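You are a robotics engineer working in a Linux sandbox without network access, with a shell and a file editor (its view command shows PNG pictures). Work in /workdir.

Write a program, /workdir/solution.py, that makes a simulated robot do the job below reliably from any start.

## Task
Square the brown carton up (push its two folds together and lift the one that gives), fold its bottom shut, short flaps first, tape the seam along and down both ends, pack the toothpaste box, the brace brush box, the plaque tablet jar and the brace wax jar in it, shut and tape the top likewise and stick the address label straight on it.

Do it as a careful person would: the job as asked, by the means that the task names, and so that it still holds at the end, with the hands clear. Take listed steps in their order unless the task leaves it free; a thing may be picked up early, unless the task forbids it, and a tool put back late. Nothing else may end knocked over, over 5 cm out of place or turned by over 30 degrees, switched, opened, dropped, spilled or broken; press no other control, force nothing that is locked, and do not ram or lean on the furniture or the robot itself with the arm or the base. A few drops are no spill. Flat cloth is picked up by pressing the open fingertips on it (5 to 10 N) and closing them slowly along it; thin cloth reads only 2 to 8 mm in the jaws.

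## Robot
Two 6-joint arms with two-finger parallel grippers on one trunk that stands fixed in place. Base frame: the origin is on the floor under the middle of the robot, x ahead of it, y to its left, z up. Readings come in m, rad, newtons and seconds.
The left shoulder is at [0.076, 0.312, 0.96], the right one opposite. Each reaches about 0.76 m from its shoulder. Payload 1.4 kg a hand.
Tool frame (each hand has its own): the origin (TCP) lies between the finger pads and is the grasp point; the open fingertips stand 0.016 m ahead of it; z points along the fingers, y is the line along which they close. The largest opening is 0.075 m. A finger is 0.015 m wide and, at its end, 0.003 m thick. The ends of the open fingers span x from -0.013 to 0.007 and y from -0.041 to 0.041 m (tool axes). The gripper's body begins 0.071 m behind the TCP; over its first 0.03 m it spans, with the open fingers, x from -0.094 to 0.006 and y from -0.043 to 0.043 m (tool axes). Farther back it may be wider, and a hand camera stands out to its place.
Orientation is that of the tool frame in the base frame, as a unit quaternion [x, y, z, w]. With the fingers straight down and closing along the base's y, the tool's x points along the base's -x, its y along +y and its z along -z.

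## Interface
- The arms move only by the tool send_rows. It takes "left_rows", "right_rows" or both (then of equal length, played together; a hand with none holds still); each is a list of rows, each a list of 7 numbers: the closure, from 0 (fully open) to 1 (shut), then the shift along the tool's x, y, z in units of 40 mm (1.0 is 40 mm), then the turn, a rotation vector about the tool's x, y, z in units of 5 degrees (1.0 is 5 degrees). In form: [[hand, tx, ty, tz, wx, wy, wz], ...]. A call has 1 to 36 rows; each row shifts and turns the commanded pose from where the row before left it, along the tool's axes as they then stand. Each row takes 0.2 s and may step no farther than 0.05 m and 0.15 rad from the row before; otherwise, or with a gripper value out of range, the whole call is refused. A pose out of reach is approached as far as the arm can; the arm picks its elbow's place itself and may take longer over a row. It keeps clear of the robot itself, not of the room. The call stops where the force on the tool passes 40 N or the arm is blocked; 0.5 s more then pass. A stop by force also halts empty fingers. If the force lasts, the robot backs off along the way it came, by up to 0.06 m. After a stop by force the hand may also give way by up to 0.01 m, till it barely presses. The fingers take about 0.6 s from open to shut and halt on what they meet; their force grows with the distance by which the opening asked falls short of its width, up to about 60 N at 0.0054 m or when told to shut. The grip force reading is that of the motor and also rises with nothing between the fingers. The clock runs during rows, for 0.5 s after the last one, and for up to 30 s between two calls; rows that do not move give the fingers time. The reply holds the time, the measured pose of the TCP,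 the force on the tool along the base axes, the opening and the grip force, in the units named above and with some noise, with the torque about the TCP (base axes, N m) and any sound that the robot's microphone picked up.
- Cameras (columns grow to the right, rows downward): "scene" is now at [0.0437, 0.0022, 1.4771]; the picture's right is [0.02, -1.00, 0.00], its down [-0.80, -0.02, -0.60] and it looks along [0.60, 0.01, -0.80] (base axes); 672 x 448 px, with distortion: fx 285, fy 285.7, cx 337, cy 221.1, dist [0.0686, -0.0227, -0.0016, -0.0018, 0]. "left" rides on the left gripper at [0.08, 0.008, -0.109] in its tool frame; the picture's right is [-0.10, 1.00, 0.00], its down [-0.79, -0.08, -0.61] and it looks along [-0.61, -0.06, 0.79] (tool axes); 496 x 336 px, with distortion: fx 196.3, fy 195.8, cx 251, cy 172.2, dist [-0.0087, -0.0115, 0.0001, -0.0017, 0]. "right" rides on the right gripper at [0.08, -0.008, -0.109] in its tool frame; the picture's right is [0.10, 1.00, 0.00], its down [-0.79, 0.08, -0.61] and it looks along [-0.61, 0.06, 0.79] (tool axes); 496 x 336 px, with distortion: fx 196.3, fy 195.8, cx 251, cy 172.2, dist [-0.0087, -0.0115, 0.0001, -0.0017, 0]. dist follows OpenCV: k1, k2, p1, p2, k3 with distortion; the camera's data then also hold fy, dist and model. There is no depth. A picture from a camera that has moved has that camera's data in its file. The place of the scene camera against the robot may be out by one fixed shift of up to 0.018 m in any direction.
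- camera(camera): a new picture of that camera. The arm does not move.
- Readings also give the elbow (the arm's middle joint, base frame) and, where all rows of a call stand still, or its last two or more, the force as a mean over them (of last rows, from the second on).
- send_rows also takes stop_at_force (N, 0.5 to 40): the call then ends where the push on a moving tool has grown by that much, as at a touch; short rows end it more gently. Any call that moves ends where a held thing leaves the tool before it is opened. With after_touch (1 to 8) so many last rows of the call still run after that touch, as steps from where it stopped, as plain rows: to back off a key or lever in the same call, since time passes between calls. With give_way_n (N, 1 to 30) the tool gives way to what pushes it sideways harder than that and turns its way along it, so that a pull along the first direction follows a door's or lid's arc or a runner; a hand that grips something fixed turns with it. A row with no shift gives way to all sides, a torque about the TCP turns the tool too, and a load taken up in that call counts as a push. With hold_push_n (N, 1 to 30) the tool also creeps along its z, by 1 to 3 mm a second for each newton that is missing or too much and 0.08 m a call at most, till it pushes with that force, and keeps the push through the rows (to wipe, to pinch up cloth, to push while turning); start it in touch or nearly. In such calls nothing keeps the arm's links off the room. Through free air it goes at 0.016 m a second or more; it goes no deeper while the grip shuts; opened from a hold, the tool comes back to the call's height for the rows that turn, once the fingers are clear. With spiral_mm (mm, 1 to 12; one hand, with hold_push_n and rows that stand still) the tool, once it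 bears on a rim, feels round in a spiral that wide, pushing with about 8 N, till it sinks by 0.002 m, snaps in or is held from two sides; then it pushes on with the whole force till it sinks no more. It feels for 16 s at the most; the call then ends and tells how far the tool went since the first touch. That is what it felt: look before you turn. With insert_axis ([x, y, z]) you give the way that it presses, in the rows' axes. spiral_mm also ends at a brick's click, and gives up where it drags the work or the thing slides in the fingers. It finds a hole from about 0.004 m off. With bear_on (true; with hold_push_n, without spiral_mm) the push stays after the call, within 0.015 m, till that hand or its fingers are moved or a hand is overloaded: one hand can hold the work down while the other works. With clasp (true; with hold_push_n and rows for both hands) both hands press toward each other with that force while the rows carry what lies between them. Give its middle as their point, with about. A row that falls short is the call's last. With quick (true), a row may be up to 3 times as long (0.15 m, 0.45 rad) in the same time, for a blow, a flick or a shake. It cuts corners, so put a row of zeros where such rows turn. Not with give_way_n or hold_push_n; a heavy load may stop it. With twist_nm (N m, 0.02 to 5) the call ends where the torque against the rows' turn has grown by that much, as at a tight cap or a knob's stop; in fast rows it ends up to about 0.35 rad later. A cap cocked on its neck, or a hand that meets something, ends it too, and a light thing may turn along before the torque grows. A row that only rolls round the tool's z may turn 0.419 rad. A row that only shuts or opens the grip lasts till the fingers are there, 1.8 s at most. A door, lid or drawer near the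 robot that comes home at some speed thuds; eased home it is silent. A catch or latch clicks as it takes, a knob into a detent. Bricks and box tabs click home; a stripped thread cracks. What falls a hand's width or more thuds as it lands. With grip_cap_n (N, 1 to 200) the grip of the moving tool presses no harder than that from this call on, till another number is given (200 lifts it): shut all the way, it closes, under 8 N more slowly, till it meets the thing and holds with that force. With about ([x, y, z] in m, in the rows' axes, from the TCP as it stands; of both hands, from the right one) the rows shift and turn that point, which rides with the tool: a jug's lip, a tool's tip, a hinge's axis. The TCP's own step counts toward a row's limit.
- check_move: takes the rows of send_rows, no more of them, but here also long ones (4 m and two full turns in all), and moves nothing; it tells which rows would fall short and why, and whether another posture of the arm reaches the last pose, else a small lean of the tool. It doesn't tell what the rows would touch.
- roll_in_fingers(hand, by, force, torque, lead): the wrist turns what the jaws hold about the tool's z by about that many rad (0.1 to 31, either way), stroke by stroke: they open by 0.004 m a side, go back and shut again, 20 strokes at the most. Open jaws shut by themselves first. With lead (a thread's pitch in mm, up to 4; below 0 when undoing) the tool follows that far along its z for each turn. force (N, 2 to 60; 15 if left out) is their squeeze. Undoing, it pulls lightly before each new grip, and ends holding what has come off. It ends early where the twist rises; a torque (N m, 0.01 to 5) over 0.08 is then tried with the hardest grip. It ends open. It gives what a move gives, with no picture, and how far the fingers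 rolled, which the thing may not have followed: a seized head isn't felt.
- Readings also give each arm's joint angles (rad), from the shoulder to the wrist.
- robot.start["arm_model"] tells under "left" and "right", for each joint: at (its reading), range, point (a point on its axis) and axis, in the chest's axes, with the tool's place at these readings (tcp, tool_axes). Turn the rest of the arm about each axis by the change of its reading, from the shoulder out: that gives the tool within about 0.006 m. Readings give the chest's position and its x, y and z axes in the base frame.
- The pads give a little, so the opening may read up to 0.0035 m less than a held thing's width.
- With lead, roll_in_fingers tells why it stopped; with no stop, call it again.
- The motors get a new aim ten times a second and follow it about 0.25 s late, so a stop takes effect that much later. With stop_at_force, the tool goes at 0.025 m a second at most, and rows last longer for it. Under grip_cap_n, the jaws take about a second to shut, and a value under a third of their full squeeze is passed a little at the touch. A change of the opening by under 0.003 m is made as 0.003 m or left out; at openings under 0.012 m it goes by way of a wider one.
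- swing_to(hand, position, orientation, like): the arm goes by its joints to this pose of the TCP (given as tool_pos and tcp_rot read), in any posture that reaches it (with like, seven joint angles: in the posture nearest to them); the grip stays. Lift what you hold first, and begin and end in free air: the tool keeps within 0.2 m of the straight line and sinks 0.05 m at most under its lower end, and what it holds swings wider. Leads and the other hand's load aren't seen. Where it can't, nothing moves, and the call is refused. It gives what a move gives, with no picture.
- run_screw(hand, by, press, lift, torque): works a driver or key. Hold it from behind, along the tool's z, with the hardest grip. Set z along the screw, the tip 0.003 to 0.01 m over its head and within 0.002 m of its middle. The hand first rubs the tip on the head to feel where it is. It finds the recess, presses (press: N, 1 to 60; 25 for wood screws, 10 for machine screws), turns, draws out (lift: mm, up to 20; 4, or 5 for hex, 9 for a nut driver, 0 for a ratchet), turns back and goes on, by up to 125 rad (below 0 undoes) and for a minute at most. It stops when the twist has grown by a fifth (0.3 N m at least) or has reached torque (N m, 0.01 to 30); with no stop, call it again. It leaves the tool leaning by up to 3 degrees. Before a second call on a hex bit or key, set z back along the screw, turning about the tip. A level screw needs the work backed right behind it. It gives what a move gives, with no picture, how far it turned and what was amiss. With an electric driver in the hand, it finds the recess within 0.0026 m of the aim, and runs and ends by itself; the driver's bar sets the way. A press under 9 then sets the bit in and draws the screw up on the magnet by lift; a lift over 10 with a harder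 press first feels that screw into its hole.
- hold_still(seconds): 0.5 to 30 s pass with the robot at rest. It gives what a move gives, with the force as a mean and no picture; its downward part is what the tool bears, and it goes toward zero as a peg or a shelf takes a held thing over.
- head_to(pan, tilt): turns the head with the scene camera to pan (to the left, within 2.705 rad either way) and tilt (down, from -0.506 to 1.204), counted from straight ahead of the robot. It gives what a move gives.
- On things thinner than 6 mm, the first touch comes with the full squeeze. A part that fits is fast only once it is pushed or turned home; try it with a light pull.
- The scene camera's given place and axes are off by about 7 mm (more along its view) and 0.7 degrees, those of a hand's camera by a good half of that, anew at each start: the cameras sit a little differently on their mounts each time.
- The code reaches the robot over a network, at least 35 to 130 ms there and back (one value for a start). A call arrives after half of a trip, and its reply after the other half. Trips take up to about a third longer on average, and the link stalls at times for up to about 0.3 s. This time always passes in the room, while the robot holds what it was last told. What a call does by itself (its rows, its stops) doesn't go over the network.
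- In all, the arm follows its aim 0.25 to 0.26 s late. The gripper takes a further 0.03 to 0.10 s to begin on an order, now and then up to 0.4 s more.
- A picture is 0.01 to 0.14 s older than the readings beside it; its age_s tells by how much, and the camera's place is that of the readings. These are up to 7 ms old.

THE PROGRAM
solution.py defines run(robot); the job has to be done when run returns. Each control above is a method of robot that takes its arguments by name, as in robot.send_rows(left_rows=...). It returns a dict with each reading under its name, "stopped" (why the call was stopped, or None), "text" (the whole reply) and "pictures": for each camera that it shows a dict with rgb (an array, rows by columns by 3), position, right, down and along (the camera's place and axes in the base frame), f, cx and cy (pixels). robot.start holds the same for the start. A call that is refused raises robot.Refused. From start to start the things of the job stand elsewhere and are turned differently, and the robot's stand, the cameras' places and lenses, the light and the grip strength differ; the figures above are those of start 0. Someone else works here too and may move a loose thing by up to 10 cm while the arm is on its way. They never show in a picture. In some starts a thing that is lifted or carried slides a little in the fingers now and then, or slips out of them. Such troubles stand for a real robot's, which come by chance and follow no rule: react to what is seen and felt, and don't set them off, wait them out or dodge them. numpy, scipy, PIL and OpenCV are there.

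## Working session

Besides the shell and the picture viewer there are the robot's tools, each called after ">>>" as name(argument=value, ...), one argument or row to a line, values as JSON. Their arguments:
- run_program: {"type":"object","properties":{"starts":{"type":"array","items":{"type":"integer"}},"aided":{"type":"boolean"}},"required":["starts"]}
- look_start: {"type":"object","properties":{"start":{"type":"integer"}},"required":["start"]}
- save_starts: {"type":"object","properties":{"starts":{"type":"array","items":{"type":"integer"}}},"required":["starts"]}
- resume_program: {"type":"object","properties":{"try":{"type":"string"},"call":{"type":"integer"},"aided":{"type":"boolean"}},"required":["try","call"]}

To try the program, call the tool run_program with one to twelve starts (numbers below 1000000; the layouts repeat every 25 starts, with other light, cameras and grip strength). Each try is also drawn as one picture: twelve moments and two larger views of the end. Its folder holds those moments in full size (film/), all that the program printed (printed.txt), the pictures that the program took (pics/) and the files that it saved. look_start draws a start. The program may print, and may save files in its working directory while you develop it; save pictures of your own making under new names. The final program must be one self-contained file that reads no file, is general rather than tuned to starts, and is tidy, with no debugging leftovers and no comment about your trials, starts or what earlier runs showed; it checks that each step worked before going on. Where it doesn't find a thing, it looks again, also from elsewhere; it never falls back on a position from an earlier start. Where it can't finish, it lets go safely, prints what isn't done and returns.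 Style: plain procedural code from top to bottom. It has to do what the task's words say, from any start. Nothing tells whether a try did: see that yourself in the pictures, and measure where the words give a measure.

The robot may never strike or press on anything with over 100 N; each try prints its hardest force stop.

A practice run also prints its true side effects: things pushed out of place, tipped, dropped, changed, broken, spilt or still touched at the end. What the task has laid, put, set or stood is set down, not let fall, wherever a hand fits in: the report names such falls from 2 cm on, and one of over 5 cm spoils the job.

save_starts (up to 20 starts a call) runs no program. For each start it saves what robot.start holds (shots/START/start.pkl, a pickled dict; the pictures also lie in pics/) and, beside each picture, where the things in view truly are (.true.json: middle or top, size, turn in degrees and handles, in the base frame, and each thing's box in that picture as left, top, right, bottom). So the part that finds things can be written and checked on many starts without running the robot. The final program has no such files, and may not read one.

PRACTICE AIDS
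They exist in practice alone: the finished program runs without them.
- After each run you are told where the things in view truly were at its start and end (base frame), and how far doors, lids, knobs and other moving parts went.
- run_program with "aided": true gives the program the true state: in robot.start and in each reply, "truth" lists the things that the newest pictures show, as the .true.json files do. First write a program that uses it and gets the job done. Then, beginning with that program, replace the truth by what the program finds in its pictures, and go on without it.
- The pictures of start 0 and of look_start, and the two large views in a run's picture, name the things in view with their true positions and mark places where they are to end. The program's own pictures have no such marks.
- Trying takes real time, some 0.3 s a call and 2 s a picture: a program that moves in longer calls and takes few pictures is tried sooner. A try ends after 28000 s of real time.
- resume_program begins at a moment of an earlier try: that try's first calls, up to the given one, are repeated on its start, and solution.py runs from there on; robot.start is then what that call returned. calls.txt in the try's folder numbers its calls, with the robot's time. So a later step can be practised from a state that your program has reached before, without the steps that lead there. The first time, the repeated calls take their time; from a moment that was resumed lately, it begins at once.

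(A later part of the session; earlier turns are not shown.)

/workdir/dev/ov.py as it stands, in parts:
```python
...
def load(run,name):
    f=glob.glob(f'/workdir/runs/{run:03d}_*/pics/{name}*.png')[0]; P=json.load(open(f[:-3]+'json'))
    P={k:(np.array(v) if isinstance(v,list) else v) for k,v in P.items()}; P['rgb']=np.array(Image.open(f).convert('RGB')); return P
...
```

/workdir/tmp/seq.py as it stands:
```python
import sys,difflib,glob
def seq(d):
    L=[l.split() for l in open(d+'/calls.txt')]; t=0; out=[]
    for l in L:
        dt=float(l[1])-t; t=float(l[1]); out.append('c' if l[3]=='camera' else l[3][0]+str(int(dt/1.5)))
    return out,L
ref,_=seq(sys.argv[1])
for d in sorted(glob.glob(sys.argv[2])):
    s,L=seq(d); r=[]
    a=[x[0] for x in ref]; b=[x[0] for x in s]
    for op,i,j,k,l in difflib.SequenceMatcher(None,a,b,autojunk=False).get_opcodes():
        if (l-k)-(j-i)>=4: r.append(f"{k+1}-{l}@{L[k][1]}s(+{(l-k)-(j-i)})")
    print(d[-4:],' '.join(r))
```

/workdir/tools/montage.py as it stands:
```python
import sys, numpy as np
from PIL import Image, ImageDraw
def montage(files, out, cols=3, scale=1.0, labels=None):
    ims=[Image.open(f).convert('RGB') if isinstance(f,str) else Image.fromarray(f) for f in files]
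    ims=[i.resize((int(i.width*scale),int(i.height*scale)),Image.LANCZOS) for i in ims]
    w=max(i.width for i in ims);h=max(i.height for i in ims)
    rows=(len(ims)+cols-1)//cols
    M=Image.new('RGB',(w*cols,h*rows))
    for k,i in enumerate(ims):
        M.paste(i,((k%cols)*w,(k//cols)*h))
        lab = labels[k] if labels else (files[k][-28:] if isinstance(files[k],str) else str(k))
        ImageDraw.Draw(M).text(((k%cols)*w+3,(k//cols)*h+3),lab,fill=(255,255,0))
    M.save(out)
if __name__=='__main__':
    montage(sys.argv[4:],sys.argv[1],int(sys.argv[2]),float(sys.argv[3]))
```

>>> run_program(
  starts=[8424,8518,8612,8706,8810,8907,9004,9122,9216,9301,9420,9514],
)

```text
start 8424: the program ran to its end; ended at 1311 s after 542 calls; force stops 0; side effects: none; picture: runs/149_start8424/film.png
truly, at the start (base frame, m): brown carton middle [0.412, -0.005, 0.742], turned -85.0 degrees; toothpaste box middle [0.558, 0.24, 0.759], turned -90.0 degrees; brown carton inside top [0.367, -0.008, 0.813], turned -85.0 degrees; brace brush box middle [0.475, 0.24, 0.755], turned -90.0 degrees; plaque tablet jar middle [0.38, 0.28, 0.764], turned -90.0 degrees; brace wax jar middle [0.38, 0.202, 0.76], turned -90.0 degrees; address label middle [0.418, -0.49, 0.815], turned -83.0 degrees; label feeder middle [0.45, -0.486, 0.777], turned -83.0 degrees; folded teal t-shirt middle [0.444, 0.482, 0.792], turned -90.0 degrees; red tape gun middle [0.478, -0.316, 0.769], turned -4.0 degrees; folded teal t-shirt middle [0.445, 0.483, 0.771], turned -89.0 degrees; folded teal t-shirt middle [0.449, 0.476, 0.75], turned -91.0 degrees; brown carton right bottom flap middle [0.343, -0.181, 0.744], turned to -0.0 degrees (shut 90.0, open 0.0); brown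 carton right wall middle [0.425, -0.174, 0.744], turned to 2.0 degrees (shut 90.0, open 0.0); brown carton back bottom flap middle [0.337, -0.151, 0.751], turned to 0.0 degrees (shut 90.0, open 0.0); brown carton back wall middle [0.423, -0.144, 0.751], turned to 178.0 degrees (shut 90.0, open 0.0)
truly, at the end (base frame, m): brown carton middle [0.506, 0.044, 0.792], turned -36.0 degrees; brown carton inside top [0.463, -0.014, 0.748], turned -36.0 degrees; address label middle [0.448, -0.041, 0.845], turned 53.0 degrees; folded teal t-shirt middle [0.444, 0.482, 0.792], turned -90.0 degrees; folded teal t-shirt middle [0.445, 0.483, 0.771], turned -89.0 degrees; label feeder middle [0.45, -0.486, 0.777], turned -83.0 degrees; folded teal t-shirt middle [0.449, 0.476, 0.75], turned -91.0 degrees; red tape gun middle [0.476, -0.321, 0.769], turned -6.0 degrees; white goods tray middle [0.46, 0.24, 0.745], turned -90.0 degrees
truly, parts that move: brown carton right bottom flap turns from 90 (shut) to 0 (open) degrees: -0 at the start, -0 to 166.1 on the way, 89.7 at the end; brown carton right wall turns from 90 (shut) to 0 (open) degrees: 2 at the start, 2 to 135 on the way, 87.2 at the end; brown carton back bottom flap turns from 90 (shut) to 0 (open) degrees: 0 at the start, -21.4 to 90.4 on the way, 90.2 at the end; brown carton back wall turns from 90 (shut) to 0 (open) degrees: 178 at the start, 45 to 178 on the way, 92.8 at the end; brown carton left bottom flap turns from 90 (shut) to 0 (open) degrees: 0 at the start, 0 to 165.3 on the way, 89.8 at the end; brown carton front bottom flap turns from 90 (shut) to 0 (open) degrees: 0 at the start, -2.2 to 90.4 on the way, 90 at the end; brown carton left wall turns from 90 (shut) to 0 (open) degrees: 2 at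 the start, 2 to 135 on the way, 87.2 at the end; brown carton left top flap turns from 90 (shut) to 0 (open) degrees: 0 at the start, 0 to 164.3 on the way, 90.4 at the end
The carton is packed, taped and labelled.

start 8518: the program ran to its end; ended at 1367 s after 563 calls; force stops 0; side effects: none; picture: runs/149_start8518/film.png
truly, at the start (base frame, m): brown carton middle [0.508, 0.019, 0.742], turned -91.0 degrees; toothpaste box middle [0.665, 0.252, 0.759], turned -92.0 degrees; brown carton inside top [0.463, 0.02, 0.813], turned -91.0 degrees; brace brush box middle [0.582, 0.255, 0.755], turned -92.0 degrees; plaque tablet jar middle [0.488, 0.297, 0.764], turned -92.0 degrees; brace wax jar middle [0.486, 0.219, 0.76], turned -92.0 degrees; address label middle [0.548, -0.487, 0.815], turned -85.0 degrees; brown carton back bottom flap middle [0.419, -0.12, 0.751], turned to 0.0 degrees (shut 90.0, open 0.0); brown carton front bottom flap middle [0.421, 0.02, 0.742], turned to 0.0 degrees (shut 90.0, open 0.0); brown carton back wall middle [0.506, -0.121, 0.751], turned to 178.0 degrees (shut 90.0, open 0.0); brown carton left bottom flap middle [0.426, 0.05, 0.748], turned to 0.0 degrees (shut 90.0, open 0.0); folded teal t-shirt middle [0.544, 0.482, 0.792], turned -90.0 degrees; folded teal t-shirt middle [0.545, 0.483, 0.771], turned -89.0 degrees; folded teal t-shirt middle [0.549, 0.476, 0.75], turned -91.0 degrees; brown carton left wall middle [0.508, 0.049, 0.748], turned to 2.0 degrees (shut 90.0, open 0.0); brown carton back top flap middle [0.592, -0.122, 0.751], turned to 0.0 degrees (shut 90.0, open 0.0)
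truly, at the end (base frame, m): brown carton middle [0.494, 0.065, 0.792], turned -34.0 degrees; brown carton inside top [0.454, 0.006, 0.748], turned -34.0 degrees; address label middle [0.44, -0.024, 0.845], turned 56.0 degrees; folded teal t-shirt middle [0.544, 0.482, 0.792], turned -90.0 degrees; folded teal t-shirt middle [0.545, 0.483, 0.771], turned -89.0 degrees; folded teal t-shirt middle [0.549, 0.476, 0.75], turned -91.0 degrees; label feeder middle [0.579, -0.484, 0.777], turned -85.0 degrees; red tape gun middle [0.549, -0.336, 0.769], turned -3.0 degrees
truly, parts that move: brown carton back bottom flap turns from 90 (shut) to 0 (open) degrees: 0 at the start, -17.5 to 90.4 on the way, 90.2 at the end; brown carton front bottom flap turns from 90 (shut) to 0 (open) degrees: 0 at the start, -2.5 to 90.4 on the way, 90.1 at the end; brown carton back wall turns from 90 (shut) to 0 (open) degrees: 178 at the start, 45 to 178 on the way, 92.8 at the end; brown carton left bottom flap turns from 90 (shut) to 0 (open) degrees: 0 at the start, 0 to 164.9 on the way, 89.8 at the end; brown carton left wall turns from 90 (shut) to 0 (open) degrees: 2 at the start, 2 to 135 on the way, 87.2 at the end; brown carton back top flap turns from 90 (shut) to 0 (open) degrees: 0 at the start, -0.6 to 90.4 on the way, 90.3 at the end; brown carton left top flap turns from 90 (shut) to 0 (open) degrees: 0 at the start, 0 to 164.1 on the way, 90.8 at the end; brown carton front top flap turns from 90 (shut) to 0 (open) degrees: 0 at the start, -17.5 to 90.4 on the way, 90.3 at the end
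The carton is packed, taped and labelled.

start 8612: the program ran to its end; ended at 1470 s after 602 calls; force stops 0; side effects: none; picture: runs/149_start8612/film.png
truly, at the start (base frame, m): brown carton middle [0.408, -0.007, 0.742], turned -94.0 degrees; toothpaste box middle [0.558, 0.24, 0.759], turned -90.0 degrees; brown carton inside top [0.364, -0.003, 0.813], turned -94.0 degrees; brace brush box middle [0.475, 0.24, 0.755], turned -90.0 degrees; plaque tablet jar middle [0.38, 0.28, 0.764], turned -90.0 degrees; brace wax jar middle [0.38, 0.202, 0.76], turned -90.0 degrees; address label middle [0.408, -0.468, 0.815], turned -92.0 degrees; brown carton back bottom flap middle [0.312, -0.14, 0.751], turned to 0.0 degrees (shut 90.0, open 0.0); brown carton back wall middle [0.398, -0.146, 0.751], turned to 178.0 degrees (shut 90.0, open 0.0); brown carton front bottom flap middle [0.322, -0.001, 0.742], turned to 0.0 degrees (shut 90.0, open 0.0); folded teal t-shirt middle [0.444, 0.482, 0.792], turned -90.0 degrees; brown carton left bottom flap middle [0.328, 0.029, 0.748], turned to 0.0 degrees (shut 90.0, open 0.0); folded teal t-shirt middle [0.445, 0.483, 0.771], turned -89.0 degrees; brown carton left wall middle [0.41, 0.024, 0.748], turned to 2.0 degrees (shut 90.0, open 0.0); folded teal t-shirt middle [0.449, 0.476, 0.75], turned -91.0 degrees; brown carton back top flap middle [0.485, -0.152, 0.751], turned to 0.0 degrees (shut 90.0, open 0.0)
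truly, at the end (base frame, m): brown carton middle [0.493, 0.05, 0.792], turned -37.0 degrees; brown carton inside top [0.45, -0.008, 0.748], turned -37.0 degrees; address label middle [0.433, -0.034, 0.845], turned 53.0 degrees; folded teal t-shirt middle [0.444, 0.482, 0.792], turned -90.0 degrees; label feeder middle [0.44, -0.469, 0.777], turned -92.0 degrees; folded teal t-shirt middle [0.445, 0.483, 0.771], turned -89.0 degrees; folded teal t-shirt middle [0.449, 0.476, 0.75], turned -91.0 degrees; red tape gun middle [0.471, -0.323, 0.769], turned -1.0 degrees; white goods tray middle [0.46, 0.24, 0.745], turned -90.0 degrees
truly, parts that move: brown carton back bottom flap turns from 90 (shut) to 0 (open) degrees: 0 at the start, -20.6 to 90.4 on the way, 90.2 at the end; brown carton back wall turns from 90 (shut) to 0 (open) degrees: 178 at the start, 45 to 178 on the way, 92.8 at the end; brown carton front bottom flap turns from 90 (shut) to 0 (open) degrees: 0 at the start, -3.7 to 90.4 on the way, 90 at the end; brown carton left bottom flap turns from 90 (shut) to 0 (open) degrees: 0 at the start, 0 to 164.9 on the way, 89.8 at the end; brown carton left wall turns from 90 (shut) to 0 (open) degrees: 2 at the start, 2 to 135 on the way, 87.2 at the end; brown carton back top flap turns from 90 (shut) to 0 (open) degrees: 0 at the start, -0.8 to 90.4 on the way, 90.3 at the end; brown carton left top flap turns from 90 (shut) to 0 (open) degrees: 0 at the start, 0 to 163.5 on the way, 90.2 at the end; brown carton front top flap turns from 90 (shut) to 0 (open) degrees: 0 at the start, -17.7 to 90.4 on the way, 90.3 at the end
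The carton is packed, taped and labelled.

start 8706: the program ran to its end; ended at 1324 s after 550 calls; force stops 0; side effects: none; picture: runs/149_start8706/film.png
truly, at the start (base frame, m): brown carton middle [0.422, 0.061, 0.742], turned -82.0 degrees; toothpaste box middle [0.558, 0.29, 0.759], turned -90.0 degrees; brown carton inside top [0.378, 0.054, 0.813], turned -82.0 degrees; brace brush box middle [0.475, 0.29, 0.755], turned -90.0 degrees; plaque tablet jar middle [0.38, 0.33, 0.764], turned -90.0 degrees; brace wax jar middle [0.38, 0.252, 0.76], turned -90.0 degrees; address label middle [0.509, -0.435, 0.815], turned -87.0 degrees; brown carton back bottom flap middle [0.357, -0.09, 0.751], turned to 0.0 degrees (shut 90.0, open 0.0); white goods tray middle [0.46, 0.29, 0.745], turned -90.0 degrees; brown carton front bottom flap middle [0.336, 0.048, 0.742], turned to 0.0 degrees (shut 90.0, open 0.0); brown carton left bottom flap middle [0.336, 0.079, 0.748], turned to 0.0 degrees (shut 90.0, open 0.0); brown carton back wall middle [0.442, -0.078, 0.751], turned to 178.0 degrees (shut 90.0, open 0.0); brown carton left wall middle [0.417, 0.091, 0.748], turned to 2.0 degrees (shut 90.0, open 0.0); brown carton left top flap middle [0.499, 0.103, 0.748], turned to 0.0 degrees (shut 90.0, open 0.0); folded teal t-shirt middle [0.444, 0.532, 0.792], turned -90.0 degrees; brown carton back top flap middle [0.528, -0.065, 0.751], turned to 0.0 degrees (shut 90.0, open 0.0)
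truly, at the end (base frame, m): brown carton middle [0.503, 0.081, 0.792], turned -34.0 degrees; brown carton inside top [0.463, 0.022, 0.748], turned -34.0 degrees; address label middle [0.448, -0.006, 0.845], turned 57.0 degrees; folded teal t-shirt middle [0.444, 0.532, 0.792], turned -90.0 degrees; folded teal t-shirt middle [0.445, 0.533, 0.771], turned -89.0 degrees; folded teal t-shirt middle [0.449, 0.526, 0.75], turned -91.0 degrees; label feeder middle [0.541, -0.434, 0.777], turned -87.0 degrees; white goods tray middle [0.46, 0.29, 0.745], turned -90.0 degrees; red tape gun middle [0.473, -0.284, 0.769], turned 3.0 degrees
truly, parts that move: brown carton back bottom flap turns from 90 (shut) to 0 (open) degrees: 0 at the start, -21 to 90.4 on the way, 90.1 at the end; brown carton front bottom flap turns from 90 (shut) to 0 (open) degrees: 0 at the start, -1.5 to 90.3 on the way, 90 at the end; brown carton left bottom flap turns from 90 (shut) to 0 (open) degrees: 0 at the start, 0 to 164.7 on the way, 89.8 at the end; brown carton back wall turns from 90 (shut) to 0 (open) degrees: 178 at the start, 45 to 178 on the way, 92.8 at the end; brown carton left wall turns from 90 (shut) to 0 (open) degrees: 2 at the start, 2 to 135 on the way, 87.2 at the end; brown carton left top flap turns from 90 (shut) to 0 (open) degrees: 0 at the start, 0 to 163.9 on the way, 90.6 at the end; brown carton back top flap turns from 90 (shut) to 0 (open) degrees: 0 at the start, -0.5 to 90.3 on the way, 90.2 at the end; brown carton front top flap turns from 90 (shut) to 0 (open) degrees: 0 at the start, -14.4 to 90.4 on the way, 90.3 at the end
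The carton is packed, taped and labelled.

start 8810: the program ran to its end; ended at 1339 s after 566 calls; force stops 0; side effects: none; picture: runs/149_start8810/film.png
truly, at the start (base frame, m): brown carton middle [0.496, 0.056, 0.742], turned -79.0 degrees; toothpaste box middle [0.608, 0.29, 0.759], turned -90.0 degrees; brown carton inside top [0.452, 0.047, 0.813], turned -79.0 degrees; brace brush box middle [0.525, 0.29, 0.755], turned -90.0 degrees; plaque tablet jar middle [0.43, 0.33, 0.764], turned -90.0 degrees; brace wax jar middle [0.43, 0.252, 0.76], turned -90.0 degrees; address label middle [0.445, -0.432, 0.815], turned -95.0 degrees; brown carton back bottom flap middle [0.439, -0.098, 0.751], turned to 0.0 degrees (shut 90.0, open 0.0); brown carton front bottom flap middle [0.411, 0.039, 0.742], turned to 0.0 degrees (shut 90.0, open 0.0); brown carton left bottom flap middle [0.409, 0.069, 0.748], turned to 0.0 degrees (shut 90.0, open 0.0); folded teal t-shirt middle [0.494, 0.532, 0.792], turned -90.0 degrees; folded teal t-shirt middle [0.495, 0.533, 0.771], turned -89.0 degrees; brown carton back wall middle [0.523, -0.082, 0.751], turned to 178.0 degrees (shut 90.0, open 0.0); folded teal t-shirt middle [0.499, 0.526, 0.75], turned -91.0 degrees; brown carton left wall middle [0.49, 0.085, 0.748], turned to 2.0 degrees (shut 90.0, open 0.0); red tape gun middle [0.502, -0.26, 0.769], turned 6.0 degrees
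truly, at the end (base frame, m): brown carton middle [0.489, 0.075, 0.792], turned -37.0 degrees; brown carton inside top [0.446, 0.017, 0.748], turned -37.0 degrees; address label middle [0.433, -0.013, 0.845], turned 53.0 degrees; label feeder middle [0.476, -0.435, 0.777], turned -95.0 degrees; folded teal t-shirt middle [0.494, 0.532, 0.792], turned -90.0 degrees; folded teal t-shirt middle [0.495, 0.533, 0.771], turned -89.0 degrees; folded teal t-shirt middle [0.499, 0.526, 0.75], turned -91.0 degrees; white goods tray middle [0.51, 0.29, 0.745], turned -90.0 degrees; red tape gun middle [0.502, -0.265, 0.769], turned 4.0 degrees
truly, parts that move: brown carton back bottom flap turns from 90 (shut) to 0 (open) degrees: 0 at the start, -20.8 to 90.4 on the way, 90.2 at the end; brown carton front bottom flap turns from 90 (shut) to 0 (open) degrees: 0 at the start, -3.7 to 90.4 on the way, 90 at the end; brown carton left bottom flap turns from 90 (shut) to 0 (open) degrees: 0 at the start, 0 to 165.3 on the way, 89.8 at the end; brown carton back wall turns from 90 (shut) to 0 (open) degrees: 178 at the start, 45 to 178 on the way, 92.8 at the end; brown carton left wall turns from 90 (shut) to 0 (open) degrees: 2 at the start, 2 to 135 on the way, 87.2 at the end; brown carton left top flap turns from 90 (shut) to 0 (open) degrees: 0 at the start, 0 to 164.2 on the way, 90.4 at the end; brown carton front top flap turns from 90 (shut) to 0 (open) degrees: 0 at the start, -16.1 to 90.4 on the way, 90.3 at the end; brown carton back top flap turns from 90 (shut) to 0 (open) degrees: 0 at the start, -1 to 90.4 on the way, 90.2 at the end
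The carton is packed, taped and labelled.

start 8907: the program ran to its end; ended at 1366 s after 564 calls; force stops 0; side effects: none; picture: runs/149_start8907/film.png
truly, at the start (base frame, m): toothpaste box middle [0.658, 0.34, 0.759], turned -90.0 degrees; brown carton inside top [0.483, 0.083, 0.813], turned -76.0 degrees; brace brush box middle [0.575, 0.34, 0.755], turned -90.0 degrees; plaque tablet jar middle [0.48, 0.38, 0.764], turned -90.0 degrees; brace wax jar middle [0.48, 0.302, 0.76], turned -90.0 degrees; address label middle [0.427, -0.38, 0.815], turned -88.0 degrees; brown carton back bottom flap middle [0.475, -0.063, 0.751], turned to 0.0 degrees (shut 90.0, open 0.0); brown carton front bottom flap middle [0.442, 0.073, 0.742], turned to 0.0 degrees (shut 90.0, open 0.0); brown carton left bottom flap middle [0.439, 0.104, 0.748], turned to 0.0 degrees (shut 90.0, open 0.0); brown carton back wall middle [0.559, -0.042, 0.751], turned to 178.0 degrees (shut 90.0, open 0.0); red tape gun middle [0.545, -0.209, 0.769], turned 3.0 degrees; brown carton left wall middle [0.519, 0.123, 0.748], turned to 2.0 degrees (shut 90.0, open 0.0); label feeder middle [0.459, -0.379, 0.777], turned -88.0 degrees; brown carton back top flap middle [0.643, -0.022, 0.751], turned to 0.0 degrees (shut 90.0, open 0.0); folded teal t-shirt middle [0.544, 0.582, 0.792], turned -90.0 degrees; folded teal t-shirt middle [0.545, 0.583, 0.771], turned -89.0 degrees
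truly, at the end (base frame, m): brown carton middle [0.505, 0.074, 0.792], turned -37.0 degrees; address label middle [0.443, -0.008, 0.845], turned 54.0 degrees; label feeder middle [0.459, -0.379, 0.777], turned -88.0 degrees; folded teal t-shirt middle [0.544, 0.582, 0.792], turned -90.0 degrees; folded teal t-shirt middle [0.545, 0.583, 0.771], turned -89.0 degrees; folded teal t-shirt middle [0.549, 0.576, 0.75], turned -91.0 degrees; white goods tray middle [0.56, 0.34, 0.745], turned -90.0 degrees
truly, parts that move: brown carton back bottom flap turns from 90 (shut) to 0 (open) degrees: 0 at the start, -17.5 to 90.4 on the way, 90 at the end; brown carton front bottom flap turns from 90 (shut) to 0 (open) degrees: 0 at the start, -1.1 to 90.4 on the way, 90.1 at the end; brown carton left bottom flap turns from 90 (shut) to 0 (open) degrees: 0 at the start, 0 to 164.7 on the way, 89.9 at the end; brown carton back wall turns from 90 (shut) to 0 (open) degrees: 178 at the start, 45 to 178 on the way, 92.8 at the end; brown carton left wall turns from 90 (shut) to 0 (open) degrees: 2 at the start, 2 to 135 on the way, 87.2 at the end; brown carton back top flap turns from 90 (shut) to 0 (open) degrees: 0 at the start, -0.5 to 90.4 on the way, 90.3 at the end; brown carton left top flap turns from 90 (shut) to 0 (open) degrees: 0 at the start, 0 to 163.8 on the way, 90.5 at the end; brown carton front top flap turns from 90 (shut) to 0 (open) degrees: 0 at the start, -15.4 to 90.3 on the way, 90.3 at the end
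The carton is packed, taped and labelled.

start 9004: the program ran to its end; ended at 1296 s after 549 calls; force stops 0; side effects: none; picture: runs/149_start9004/film.png
truly, at the start (base frame, m): toothpaste box middle [0.658, 0.34, 0.759], turned -90.0 degrees; brown carton inside top [0.484, 0.11, 0.813], turned -84.0 degrees; brace brush box middle [0.575, 0.34, 0.755], turned -90.0 degrees; plaque tablet jar middle [0.48, 0.38, 0.764], turned -90.0 degrees; brace wax jar middle [0.48, 0.302, 0.76], turned -90.0 degrees; address label middle [0.514, -0.378, 0.815], turned -86.0 degrees; brown carton back bottom flap middle [0.457, -0.033, 0.751], turned to 0.0 degrees (shut 90.0, open 0.0); brown carton left bottom flap middle [0.444, 0.136, 0.748], turned to 0.0 degrees (shut 90.0, open 0.0); brown carton front bottom flap middle [0.443, 0.106, 0.742], turned to 0.0 degrees (shut 90.0, open 0.0); white goods tray middle [0.56, 0.34, 0.745], turned -90.0 degrees; brown carton left wall middle [0.526, 0.144, 0.748], turned to 2.0 degrees (shut 90.0, open 0.0); brown carton back wall middle [0.543, -0.025, 0.751], turned to 178.0 degrees (shut 90.0, open 0.0); brown carton left top flap middle [0.608, 0.153, 0.748], turned to 0.0 degrees (shut 90.0, open 0.0); folded teal t-shirt middle [0.544, 0.582, 0.792], turned -90.0 degrees; brown carton front top flap middle [0.615, 0.123, 0.742], turned to 0.0 degrees (shut 90.0, open 0.0); folded teal t-shirt middle [0.545, 0.583, 0.771], turned -89.0 degrees
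truly, at the end (base frame, m): brown carton middle [0.508, 0.077, 0.792], turned -36.0 degrees; address label middle [0.45, -0.008, 0.845], turned 55.0 degrees; label feeder middle [0.546, -0.376, 0.777], turned -86.0 degrees; folded teal t-shirt middle [0.544, 0.582, 0.792], turned -90.0 degrees; folded teal t-shirt middle [0.545, 0.583, 0.771], turned -89.0 degrees; folded teal t-shirt middle [0.549, 0.576, 0.75], turned -91.0 degrees; white goods tray middle [0.56, 0.34, 0.745], turned -90.0 degrees
truly, parts that move: brown carton back bottom flap turns from 90 (shut) to 0 (open) degrees: 0 at the start, -18 to 90.4 on the way, 90.2 at the end; brown carton left bottom flap turns from 90 (shut) to 0 (open) degrees: 0 at the start, 0 to 165 on the way, 89.8 at the end; brown carton front bottom flap turns from 90 (shut) to 0 (open) degrees: 0 at the start, -1.2 to 90.4 on the way, 90.1 at the end; brown carton left wall turns from 90 (shut) to 0 (open) degrees: 2 at the start, 2 to 135 on the way, 87.2 at the end; brown carton back wall turns from 90 (shut) to 0 (open) degrees: 178 at the start, 45 to 178 on the way, 92.8 at the end; brown carton left top flap turns from 90 (shut) to 0 (open) degrees: 0 at the start, 0 to 164.3 on the way, 90.5 at the end; brown carton front top flap turns from 90 (shut) to 0 (open) degrees: 0 at the start, -15.6 to 90.4 on the way, 90.3 at the end; brown carton back top flap turns from 90 (shut) to 0 (open) degrees: 0 at the start, -0.9 to 90.3 on the way, 90.2 at the end
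The carton is packed, taped and labelled.

start 9122: the program ran to its end; ended at 1294 s after 543 calls; force stops 0; side effects: none; picture: runs/149_start9122/film.png
truly, at the start (base frame, m): toothpaste box middle [0.609, 0.254, 0.759], turned -92.0 degrees; brown carton inside top [0.47, 0.02, 0.813], turned -90.0 degrees; brace brush box middle [0.526, 0.256, 0.755], turned -92.0 degrees; plaque tablet jar middle [0.432, 0.299, 0.764], turned -92.0 degrees; brace wax jar middle [0.43, 0.221, 0.76], turned -92.0 degrees; address label middle [0.386, -0.479, 0.815], turned -88.0 degrees; brown carton back bottom flap middle [0.429, -0.12, 0.751], turned to 0.0 degrees (shut 90.0, open 0.0); folded teal t-shirt middle [0.494, 0.482, 0.792], turned -90.0 degrees; brown carton front bottom flap middle [0.429, 0.02, 0.742], turned to 0.0 degrees (shut 90.0, open 0.0); folded teal t-shirt middle [0.495, 0.483, 0.771], turned -89.0 degrees; brown carton left bottom flap middle [0.433, 0.05, 0.748], turned to 0.0 degrees (shut 90.0, open 0.0); folded teal t-shirt middle [0.499, 0.476, 0.75], turned -91.0 degrees; brown carton back wall middle [0.515, -0.12, 0.751], turned to 178.0 degrees (shut 90.0, open 0.0); brown carton left wall middle [0.515, 0.05, 0.748], turned to 2.0 degrees (shut 90.0, open 0.0); brown carton back top flap middle [0.601, -0.12, 0.751], turned to 0.0 degrees (shut 90.0, open 0.0); red tape gun middle [0.535, -0.304, 0.769], turned 5.0 degrees
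truly, at the end (base frame, m): brown carton middle [0.492, 0.061, 0.792], turned -33.0 degrees; brown carton inside top [0.454, 0.0, 0.748], turned -33.0 degrees; address label middle [0.44, -0.026, 0.845], turned 58.0 degrees; label feeder middle [0.418, -0.477, 0.777], turned -88.0 degrees; folded teal t-shirt middle [0.494, 0.482, 0.792], turned -90.0 degrees; folded teal t-shirt middle [0.495, 0.483, 0.771], turned -89.0 degrees; folded teal t-shirt middle [0.499, 0.476, 0.75], turned -91.0 degrees; white goods tray middle [0.511, 0.257, 0.745], turned -92.0 degrees; red tape gun middle [0.546, -0.308, 0.769], turned 6.0 degrees
truly, parts that move: brown carton back bottom flap turns from 90 (shut) to 0 (open) degrees: 0 at the start, -20.4 to 90.4 on the way, 90.2 at the end; brown carton front bottom flap turns from 90 (shut) to 0 (open) degrees: 0 at the start, -2.1 to 90.4 on the way, 90.1 at the end; brown carton left bottom flap turns from 90 (shut) to 0 (open) degrees: 0 at the start, 0 to 165 on the way, 89.7 at the end; brown carton back wall turns from 90 (shut) to 0 (open) degrees: 178 at the start, 45 to 178 on the way, 92.8 at the end; brown carton left wall turns from 90 (shut) to 0 (open) degrees: 2 at the start, 2 to 135 on the way, 87.2 at the end; brown carton back top flap turns from 90 (shut) to 0 (open) degrees: 0 at the start, -0.6 to 90.4 on the way, 90.2 at the end; brown carton left top flap turns from 90 (shut) to 0 (open) degrees: 0 at the start, 0 to 164.3 on the way, 90.6 at the end; brown carton front top flap turns from 90 (shut) to 0 (open) degrees: 0 at the start, -14.7 to 90.4 on the way, 90.3 at the end
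The carton is packed, taped and labelled.

start 9216: the program ran to its end; ended at 1304 s after 553 calls; force stops 0; side effects: none; picture: runs/149_start9216/film.png
truly, at the start (base frame, m): toothpaste box middle [0.508, 0.24, 0.759], turned -90.0 degrees; brown carton inside top [0.37, 0.02, 0.813], turned -90.0 degrees; brace brush box middle [0.425, 0.24, 0.755], turned -90.0 degrees; plaque tablet jar middle [0.33, 0.28, 0.764], turned -90.0 degrees; brace wax jar middle [0.33, 0.202, 0.76], turned -90.0 degrees; address label middle [0.359, -0.48, 0.815], turned -90.0 degrees; brown carton back bottom flap middle [0.329, -0.12, 0.751], turned to 0.0 degrees (shut 90.0, open 0.0); brown carton front bottom flap middle [0.329, 0.02, 0.742], turned to 0.0 degrees (shut 90.0, open 0.0); brown carton left bottom flap middle [0.333, 0.05, 0.748], turned to 0.0 degrees (shut 90.0, open 0.0); white goods tray middle [0.41, 0.24, 0.745], turned -90.0 degrees; brown carton back wall middle [0.415, -0.12, 0.751], turned to 178.0 degrees (shut 90.0, open 0.0); brown carton left wall middle [0.415, 0.05, 0.748], turned to 2.0 degrees (shut 90.0, open 0.0); brown carton left top flap middle [0.497, 0.05, 0.748], turned to 0.0 degrees (shut 90.0, open 0.0); brown carton back top flap middle [0.501, -0.12, 0.751], turned to 0.0 degrees (shut 90.0, open 0.0); brown carton front top flap middle [0.501, 0.02, 0.742], turned to 0.0 degrees (shut 90.0, open 0.0); folded teal t-shirt middle [0.394, 0.482, 0.792], turned -90.0 degrees
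truly, at the end (base frame, m): brown carton middle [0.485, 0.047, 0.792], turned -35.0 degrees; brown carton inside top [0.444, -0.012, 0.748], turned -35.0 degrees; address label middle [0.428, -0.04, 0.845], turned 56.0 degrees; folded teal t-shirt middle [0.394, 0.482, 0.792], turned -90.0 degrees; label feeder middle [0.391, -0.48, 0.777], turned -90.0 degrees; folded teal t-shirt middle [0.395, 0.483, 0.771], turned -89.0 degrees; folded teal t-shirt middle [0.399, 0.476, 0.75], turned -91.0 degrees; red tape gun middle [0.42, -0.328, 0.769], turned 0.0 degrees; white goods tray middle [0.41, 0.24, 0.745], turned -90.0 degrees
truly, parts that move: brown carton back bottom flap turns from 90 (shut) to 0 (open) degrees: 0 at the start, -20.1 to 90.4 on the way, 90.2 at the end; brown carton front bottom flap turns from 90 (shut) to 0 (open) degrees: 0 at the start, -1.2 to 90.4 on the way, 90 at the end; brown carton left bottom flap turns from 90 (shut) to 0 (open) degrees: 0 at the start, 0 to 164.6 on the way, 89.8 at the end; brown carton back wall turns from 90 (shut) to 0 (open) degrees: 178 at the start, 45 to 178 on the way, 92.8 at the end; brown carton left wall turns from 90 (shut) to 0 (open) degrees: 2 at the start, 2 to 135 on the way, 87.2 at the end; brown carton left top flap turns from 90 (shut) to 0 (open) degrees: 0 at the start, 0 to 164.4 on the way, 90.7 at the end; brown carton back top flap turns from 90 (shut) to 0 (open) degrees: 0 at the start, -0.3 to 90.3 on the way, 90.3 at the end; brown carton front top flap turns from 90 (shut) to 0 (open) degrees: 0 at the start, -15.8 to 90.4 on the way, 90.3 at the end
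The carton is packed, taped and labelled.

start 9301: the program ran to its end; ended at 1304 s after 550 calls; force stops 0; side effects: none; picture: runs/149_start9301/film.png
truly, at the start (base frame, m): toothpaste box middle [0.559, 0.249, 0.759], turned -91.0 degrees; brown carton inside top [0.409, 0.01, 0.813], turned -90.0 degrees; brace brush box middle [0.476, 0.251, 0.755], turned -91.0 degrees; plaque tablet jar middle [0.382, 0.292, 0.764], turned -91.0 degrees; brace wax jar middle [0.381, 0.214, 0.76], turned -91.0 degrees; address label middle [0.452, -0.475, 0.815], turned -99.0 degrees; brown carton back bottom flap middle [0.368, -0.13, 0.751], turned to 0.0 degrees (shut 90.0, open 0.0); white goods tray middle [0.461, 0.251, 0.745], turned -91.0 degrees; brown carton front bottom flap middle [0.367, 0.01, 0.742], turned to 0.0 degrees (shut 90.0, open 0.0); brown carton left bottom flap middle [0.371, 0.04, 0.748], turned to 0.0 degrees (shut 90.0, open 0.0); brown carton back wall middle [0.454, -0.13, 0.751], turned to 178.0 degrees (shut 90.0, open 0.0); brown carton left wall middle [0.454, 0.04, 0.748], turned to 2.0 degrees (shut 90.0, open 0.0); folded teal t-shirt middle [0.444, 0.482, 0.792], turned -90.0 degrees; folded teal t-shirt middle [0.445, 0.483, 0.771], turned -89.0 degrees; folded teal t-shirt middle [0.449, 0.476, 0.75], turned -91.0 degrees; brown carton left top flap middle [0.536, 0.04, 0.748], turned to 0.0 degrees (shut 90.0, open 0.0)
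truly, at the end (base frame, m): brown carton middle [0.497, 0.054, 0.792], turned -35.0 degrees; brown carton inside top [0.457, -0.005, 0.748], turned -35.0 degrees; address label middle [0.444, -0.033, 0.845], turned 55.0 degrees; folded teal t-shirt middle [0.444, 0.482, 0.792], turned -90.0 degrees; folded teal t-shirt middle [0.445, 0.483, 0.771], turned -89.0 degrees; folded teal t-shirt middle [0.449, 0.476, 0.75], turned -91.0 degrees; label feeder middle [0.483, -0.479, 0.777], turned -99.0 degrees; red tape gun middle [0.463, -0.3, 0.769], turned 1.0 degrees; white goods tray middle [0.461, 0.251, 0.745], turned -91.0 degrees
truly, parts that move: brown carton back bottom flap turns from 90 (shut) to 0 (open) degrees: 0 at the start, -21.8 to 90.4 on the way, 90.2 at the end; brown carton front bottom flap turns from 90 (shut) to 0 (open) degrees: 0 at the start, -0.3 to 90.4 on the way, 90 at the end; brown carton left bottom flap turns from 90 (shut) to 0 (open) degrees: 0 at the start, 0 to 164.9 on the way, 89.8 at the end; brown carton back wall turns from 90 (shut) to 0 (open) degrees: 178 at the start, 45 to 178 on the way, 92.8 at the end; brown carton left wall turns from 90 (shut) to 0 (open) degrees: 2 at the start, 2 to 135 on the way, 87.2 at the end; brown carton left top flap turns from 90 (shut) to 0 (open) degrees: 0 at the start, 0 to 164 on the way, 90.4 at the end; brown carton front top flap turns from 90 (shut) to 0 (open) degrees: 0 at the start, -15.2 to 90.3 on the way, 90.3 at the end; brown carton back top flap turns from 90 (shut) to 0 (open) degrees: 0 at the start, -0.2 to 90.4 on the way, 90.3 at the end
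The carton is packed, taped and labelled.

start 9420: the program ran to its end; ended at 1319 s after 551 calls; force stops 0; side effects: none; picture: runs/149_start9420/film.png
truly, at the start (base frame, m): brown carton middle [0.471, -0.055, 0.742], turned -92.0 degrees; toothpaste box middle [0.608, 0.19, 0.759], turned -90.0 degrees; brown carton inside top [0.427, -0.053, 0.813], turned -92.0 degrees; brace brush box middle [0.525, 0.19, 0.755], turned -90.0 degrees; plaque tablet jar middle [0.43, 0.23, 0.764], turned -90.0 degrees; brace wax jar middle [0.43, 0.152, 0.76], turned -90.0 degrees; address label middle [0.419, -0.537, 0.815], turned -83.0 degrees; folded teal t-shirt middle [0.494, 0.432, 0.792], turned -90.0 degrees; folded teal t-shirt middle [0.495, 0.433, 0.771], turned -89.0 degrees; brown carton back bottom flap middle [0.38, -0.191, 0.751], turned to 0.0 degrees (shut 90.0, open 0.0); folded teal t-shirt middle [0.499, 0.426, 0.75], turned -91.0 degrees; brown carton front bottom flap middle [0.385, -0.052, 0.742], turned to 0.0 degrees (shut 90.0, open 0.0); brown carton left bottom flap middle [0.39, -0.022, 0.748], turned to 0.0 degrees (shut 90.0, open 0.0); brown carton back wall middle [0.466, -0.194, 0.751], turned to 178.0 degrees (shut 90.0, open 0.0); brown carton left wall middle [0.472, -0.025, 0.748], turned to 2.0 degrees (shut 90.0, open 0.0); brown carton back top flap middle [0.553, -0.198, 0.751], turned to 0.0 degrees (shut 90.0, open 0.0)
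truly, at the end (base frame, m): brown carton middle [0.517, -0.001, 0.792], turned -36.0 degrees; address label middle [0.463, -0.087, 0.845], turned 54.0 degrees; label feeder middle [0.451, -0.533, 0.777], turned -83.0 degrees; folded teal t-shirt middle [0.494, 0.432, 0.792], turned -90.0 degrees; folded teal t-shirt middle [0.495, 0.433, 0.771], turned -89.0 degrees; folded teal t-shirt middle [0.499, 0.426, 0.75], turned -91.0 degrees; red tape gun middle [0.505, -0.365, 0.769], turned 8.0 degrees; brown carton back wall middle [0.438, -0.121, 0.792], turned to 92.8 degrees (shut 90.0, open 0.0); brown carton back top flap middle [0.459, -0.092, 0.843], turned to 90.3 degrees (shut 90.0, open 0.0)
truly, parts that move: brown carton back bottom flap turns from 90 (shut) to 0 (open) degrees: 0 at the start, -20.7 to 90.4 on the way, 90.1 at the end; brown carton front bottom flap turns from 90 (shut) to 0 (open) degrees: 0 at the start, -2.2 to 90.4 on the way, 90 at the end; brown carton left bottom flap turns from 90 (shut) to 0 (open) degrees: 0 at the start, 0 to 165.6 on the way, 89.8 at the end; brown carton back wall turns from 90 (shut) to 0 (open) degrees: 178 at the start, 45 to 178 on the way, 92.8 at the end; brown carton left wall turns from 90 (shut) to 0 (open) degrees: 2 at the start, 2 to 135 on the way, 87.2 at the end; brown carton back top flap turns from 90 (shut) to 0 (open) degrees: 0 at the start, -0.2 to 90.4 on the way, 90.3 at the end; brown carton left top flap turns from 90 (shut) to 0 (open) degrees: 0 at the start, 0 to 164.7 on the way, 90.4 at the end; brown carton front top flap turns from 90 (shut) to 0 (open) degrees: 0 at the start, -17 to 90.3 on the way, 90.3 at the end
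The carton is packed, taped and labelled.

start 9514: the program ran to its end; ended at 1350 s after 551 calls; force stops 0; side effects: none; picture: runs/149_start9514/film.png
truly, at the start (base frame, m): toothpaste box middle [0.658, 0.24, 0.759], turned -90.0 degrees; brown carton inside top [0.46, 0.005, 0.813], turned -85.0 degrees; brace brush box middle [0.575, 0.24, 0.755], turned -90.0 degrees; plaque tablet jar middle [0.48, 0.28, 0.764], turned -90.0 degrees; brace wax jar middle [0.48, 0.202, 0.76], turned -90.0 degrees; address label middle [0.507, -0.484, 0.815], turned -94.0 degrees; brown carton back bottom flap middle [0.431, -0.138, 0.751], turned to 0.0 degrees (shut 90.0, open 0.0); brown carton left bottom flap middle [0.42, 0.032, 0.748], turned to 0.0 degrees (shut 90.0, open 0.0); brown carton front bottom flap middle [0.419, 0.001, 0.742], turned to 0.0 degrees (shut 90.0, open 0.0); brown carton left wall middle [0.502, 0.039, 0.748], turned to 2.0 degrees (shut 90.0, open 0.0); brown carton back wall middle [0.517, -0.13, 0.751], turned to 178.0 degrees (shut 90.0, open 0.0); white goods tray middle [0.56, 0.24, 0.745], turned -90.0 degrees; brown carton left top flap middle [0.584, 0.046, 0.748], turned to 0.0 degrees (shut 90.0, open 0.0); brown carton front top flap middle [0.591, 0.017, 0.742], turned to 0.0 degrees (shut 90.0, open 0.0); brown carton back top flap middle [0.603, -0.123, 0.751], turned to 0.0 degrees (shut 90.0, open 0.0); red tape gun middle [0.576, -0.301, 0.769], turned -14.0 degrees
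truly, at the end (base frame, m): brown carton middle [0.512, 0.053, 0.792], turned -37.0 degrees; brown carton inside top [0.469, -0.004, 0.748], turned -37.0 degrees; address label middle [0.453, -0.03, 0.845], turned 54.0 degrees; folded teal t-shirt middle [0.544, 0.482, 0.792], turned -90.0 degrees; label feeder middle [0.539, -0.486, 0.777], turned -94.0 degrees; folded teal t-shirt middle [0.545, 0.483, 0.771], turned -89.0 degrees; folded teal t-shirt middle [0.549, 0.476, 0.75], turned -91.0 degrees
truly, parts that move: brown carton back bottom flap turns from 90 (shut) to 0 (open) degrees: 0 at the start, -20.9 to 90.4 on the way, 90.2 at the end; brown carton left bottom flap turns from 90 (shut) to 0 (open) degrees: 0 at the start, 0 to 165.2 on the way, 89.9 at the end; brown carton front bottom flap turns from 90 (shut) to 0 (open) degrees: 0 at the start, -1.4 to 90.4 on the way, 90.1 at the end; brown carton left wall turns from 90 (shut) to 0 (open) degrees: 2 at the start, 2 to 135 on the way, 87.2 at the end; brown carton back wall turns from 90 (shut) to 0 (open) degrees: 178 at the start, 45 to 178 on the way, 92.8 at the end; brown carton left top flap turns from 90 (shut) to 0 (open) degrees: 0 at the start, 0 to 164.1 on the way, 90.8 at the end; brown carton front top flap turns from 90 (shut) to 0 (open) degrees: 0 at the start, -16.1 to 90.4 on the way, 90.3 at the end; brown carton back top flap turns from 90 (shut) to 0 (open) degrees: 0 at the start, -0.5 to 90.4 on the way, 90.3 at the end
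The carton is packed, taped and labelled.
```

```bash
cd /workdir; cmp solution.py runs/149_start9514/solution.py && echo "solution.py is the one tried"; python3 tmp/seq.py runs/149_start9301 'runs/149_start*'; cat > tmp/verify.py <<'E'
import sys,glob,cv2,json,numpy as np
sys.path[:0]=['/workdir/tools']
from montage import montage
ims=[];L=[]
for d in sorted(glob.glob('/workdir/runs/149_start*')):
    fs=sorted(glob.glob(d+'/pics/*.png'))
    ins=None
    for i,f in enumerate(fs):
        if 'left' in f:
            h=cv2.cvtColor(cv2.imread(f)[0:170,140:350],cv2.COLOR_BGR2HSV)
            c=lambda a,b:((h[...,0]>a)&(h[...,0]<b)&(h[...,1]>80)&(h[...,2]>40)).sum()
            if c(120,155)>100 and c(100,122)>60 and 'left' in fs[i-1] and 'scene' in fs[min(i+1,len(fs)-1)]: ins=f
    ims.append(cv2.resize(cv2.imread(ins)[0:170,140:350,::-1],(250,200))); L.append(d[-4:])
    f=[f for f in fs if 'scene' in f][-1]; P=json.load(open(f[:-3]+'json'))
    q=np.array([P['right'],P['down'],P['along']])@(np.array([0.455,0.0,0.8])-P['position']); F=P.get('f') or P['fx']
    u,v=int(F*q[0]/q[2]+P['cx']),int(F*q[1]/q[2]+P['cy']); r=int(F*0.22)
    ims.append(cv2.resize(cv2.imread(f)[v-r:v+r,u-r*5//4:u+r*5//4,::-1],(250,200),interpolation=cv2.INTER_CUBIC)); L.append('')
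    ims.append(cv2.resize(cv2.imread(fs[-1])[0:240,100:400,::-1],(250,200),interpolation=cv2.INTER_AREA)); L.append('')
montage(ims,'/workdir/tmp/m.png',6,1.0,L)
E
python3 tmp/verify.py; ls runs/149_start9301/pics | grep png | tail -16 | tr '\n' ' '; ls runs/149_start9301/film
```

```text
solution.py is the one tried
8424 
8518 273-290@643.0s(+18) 350-365@817.1s(+16)
8612 227-287@538.2s(+61)
8706 
8810 24-33@46.3s(+10)
8907 24-33@47.6s(+10)
9004 
9122 
9216 
9301 
9420 
9514 
513_right.png 519_right.png 524_right.png 527_right.png 535_right.png 542_scene.png 544_left.png 547_right.png 549_scene.png 551_right.png 562_scene.png 564_right.png 566_right.png 573_left.png 576_left.png 592_left.png 00_0s.png
01_60s.png
02_133s.png
03_198s.png
04_355s.png
05_504s.png
06_620s.png
07_743s.png
08_971s.png
09_1091s.png
10_1188s.png
11_1304s.png
```

View /workdir/tmp/m.png

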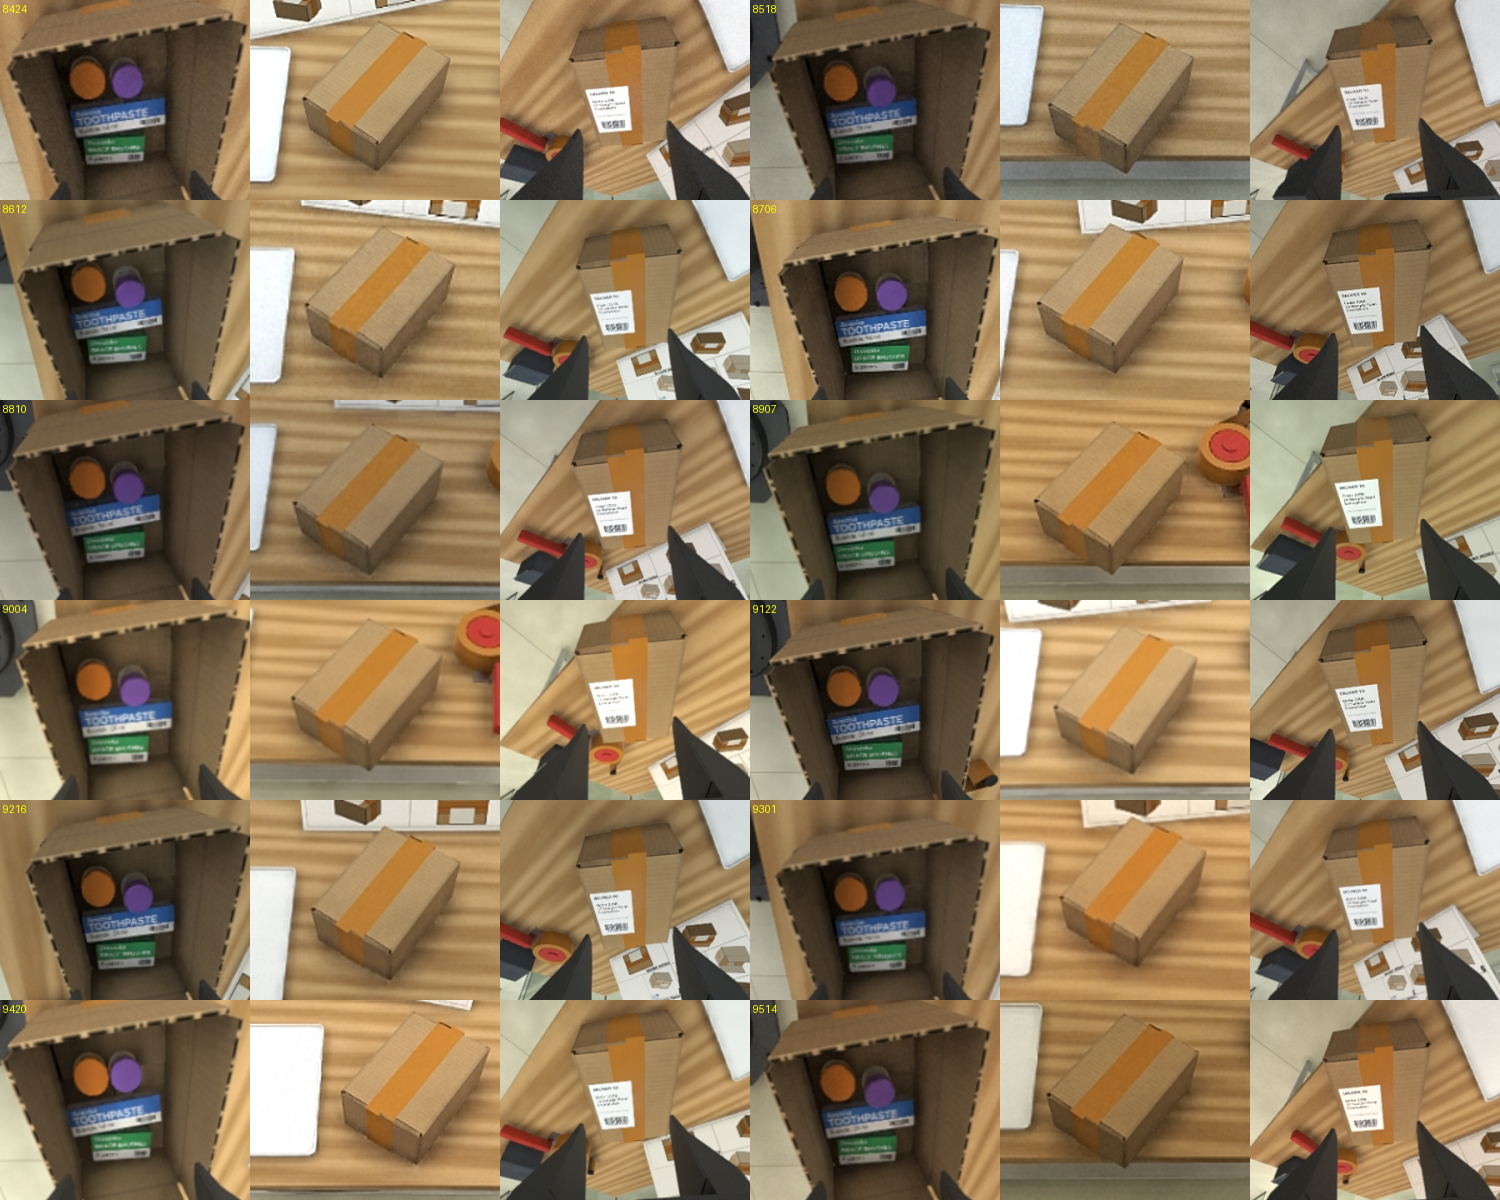

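```bash
cd /workdir && cmp solution.py tmp/clean7.py && echo same && cat tmp/around.py && ls -d */ | head -20 && ls -d tries/* 2>/dev/null | tail -14
```

```text
same
import sys,glob,cv2
sys.path[:0]=['/workdir/tools']
from montage import montage
ims=[];L=[]
run=sys.argv[1]
for spec in sys.argv[2:]:
    s,a,b,kinds=spec.split(':')
    d=f'/workdir/runs/{run}_start{s}'
    calls=[int(l.split()[0]) for l in open(d+'/calls.txt') if 'camera' in l]
    fs=sorted(glob.glob(d+'/pics/*.png'))[3:]
    for n,f in zip(calls,fs):
        k=f.split('_')[-1][0]
        if int(a)<=n<=int(b) and k in kinds:
            im=cv2.imread(f)[...,::-1]
            ims.append(im[50:300,150:520].copy() if k=='s' else cv2.resize(im,(370,250),interpolation=cv2.INTER_AREA)); L.append(f'{s} {n}')
montage(ims,'/workdir/tmp/m.png',4,1.0,L)
__pycache__/
dev/
pics/
runs/
shots/
start0/
tmp/
tools/
```

```bash
cd /workdir && python3 tmp/around.py 149 8518:260:295:s 8518:340:370:s 8612:215:292:s
```

```text
(no output)
```

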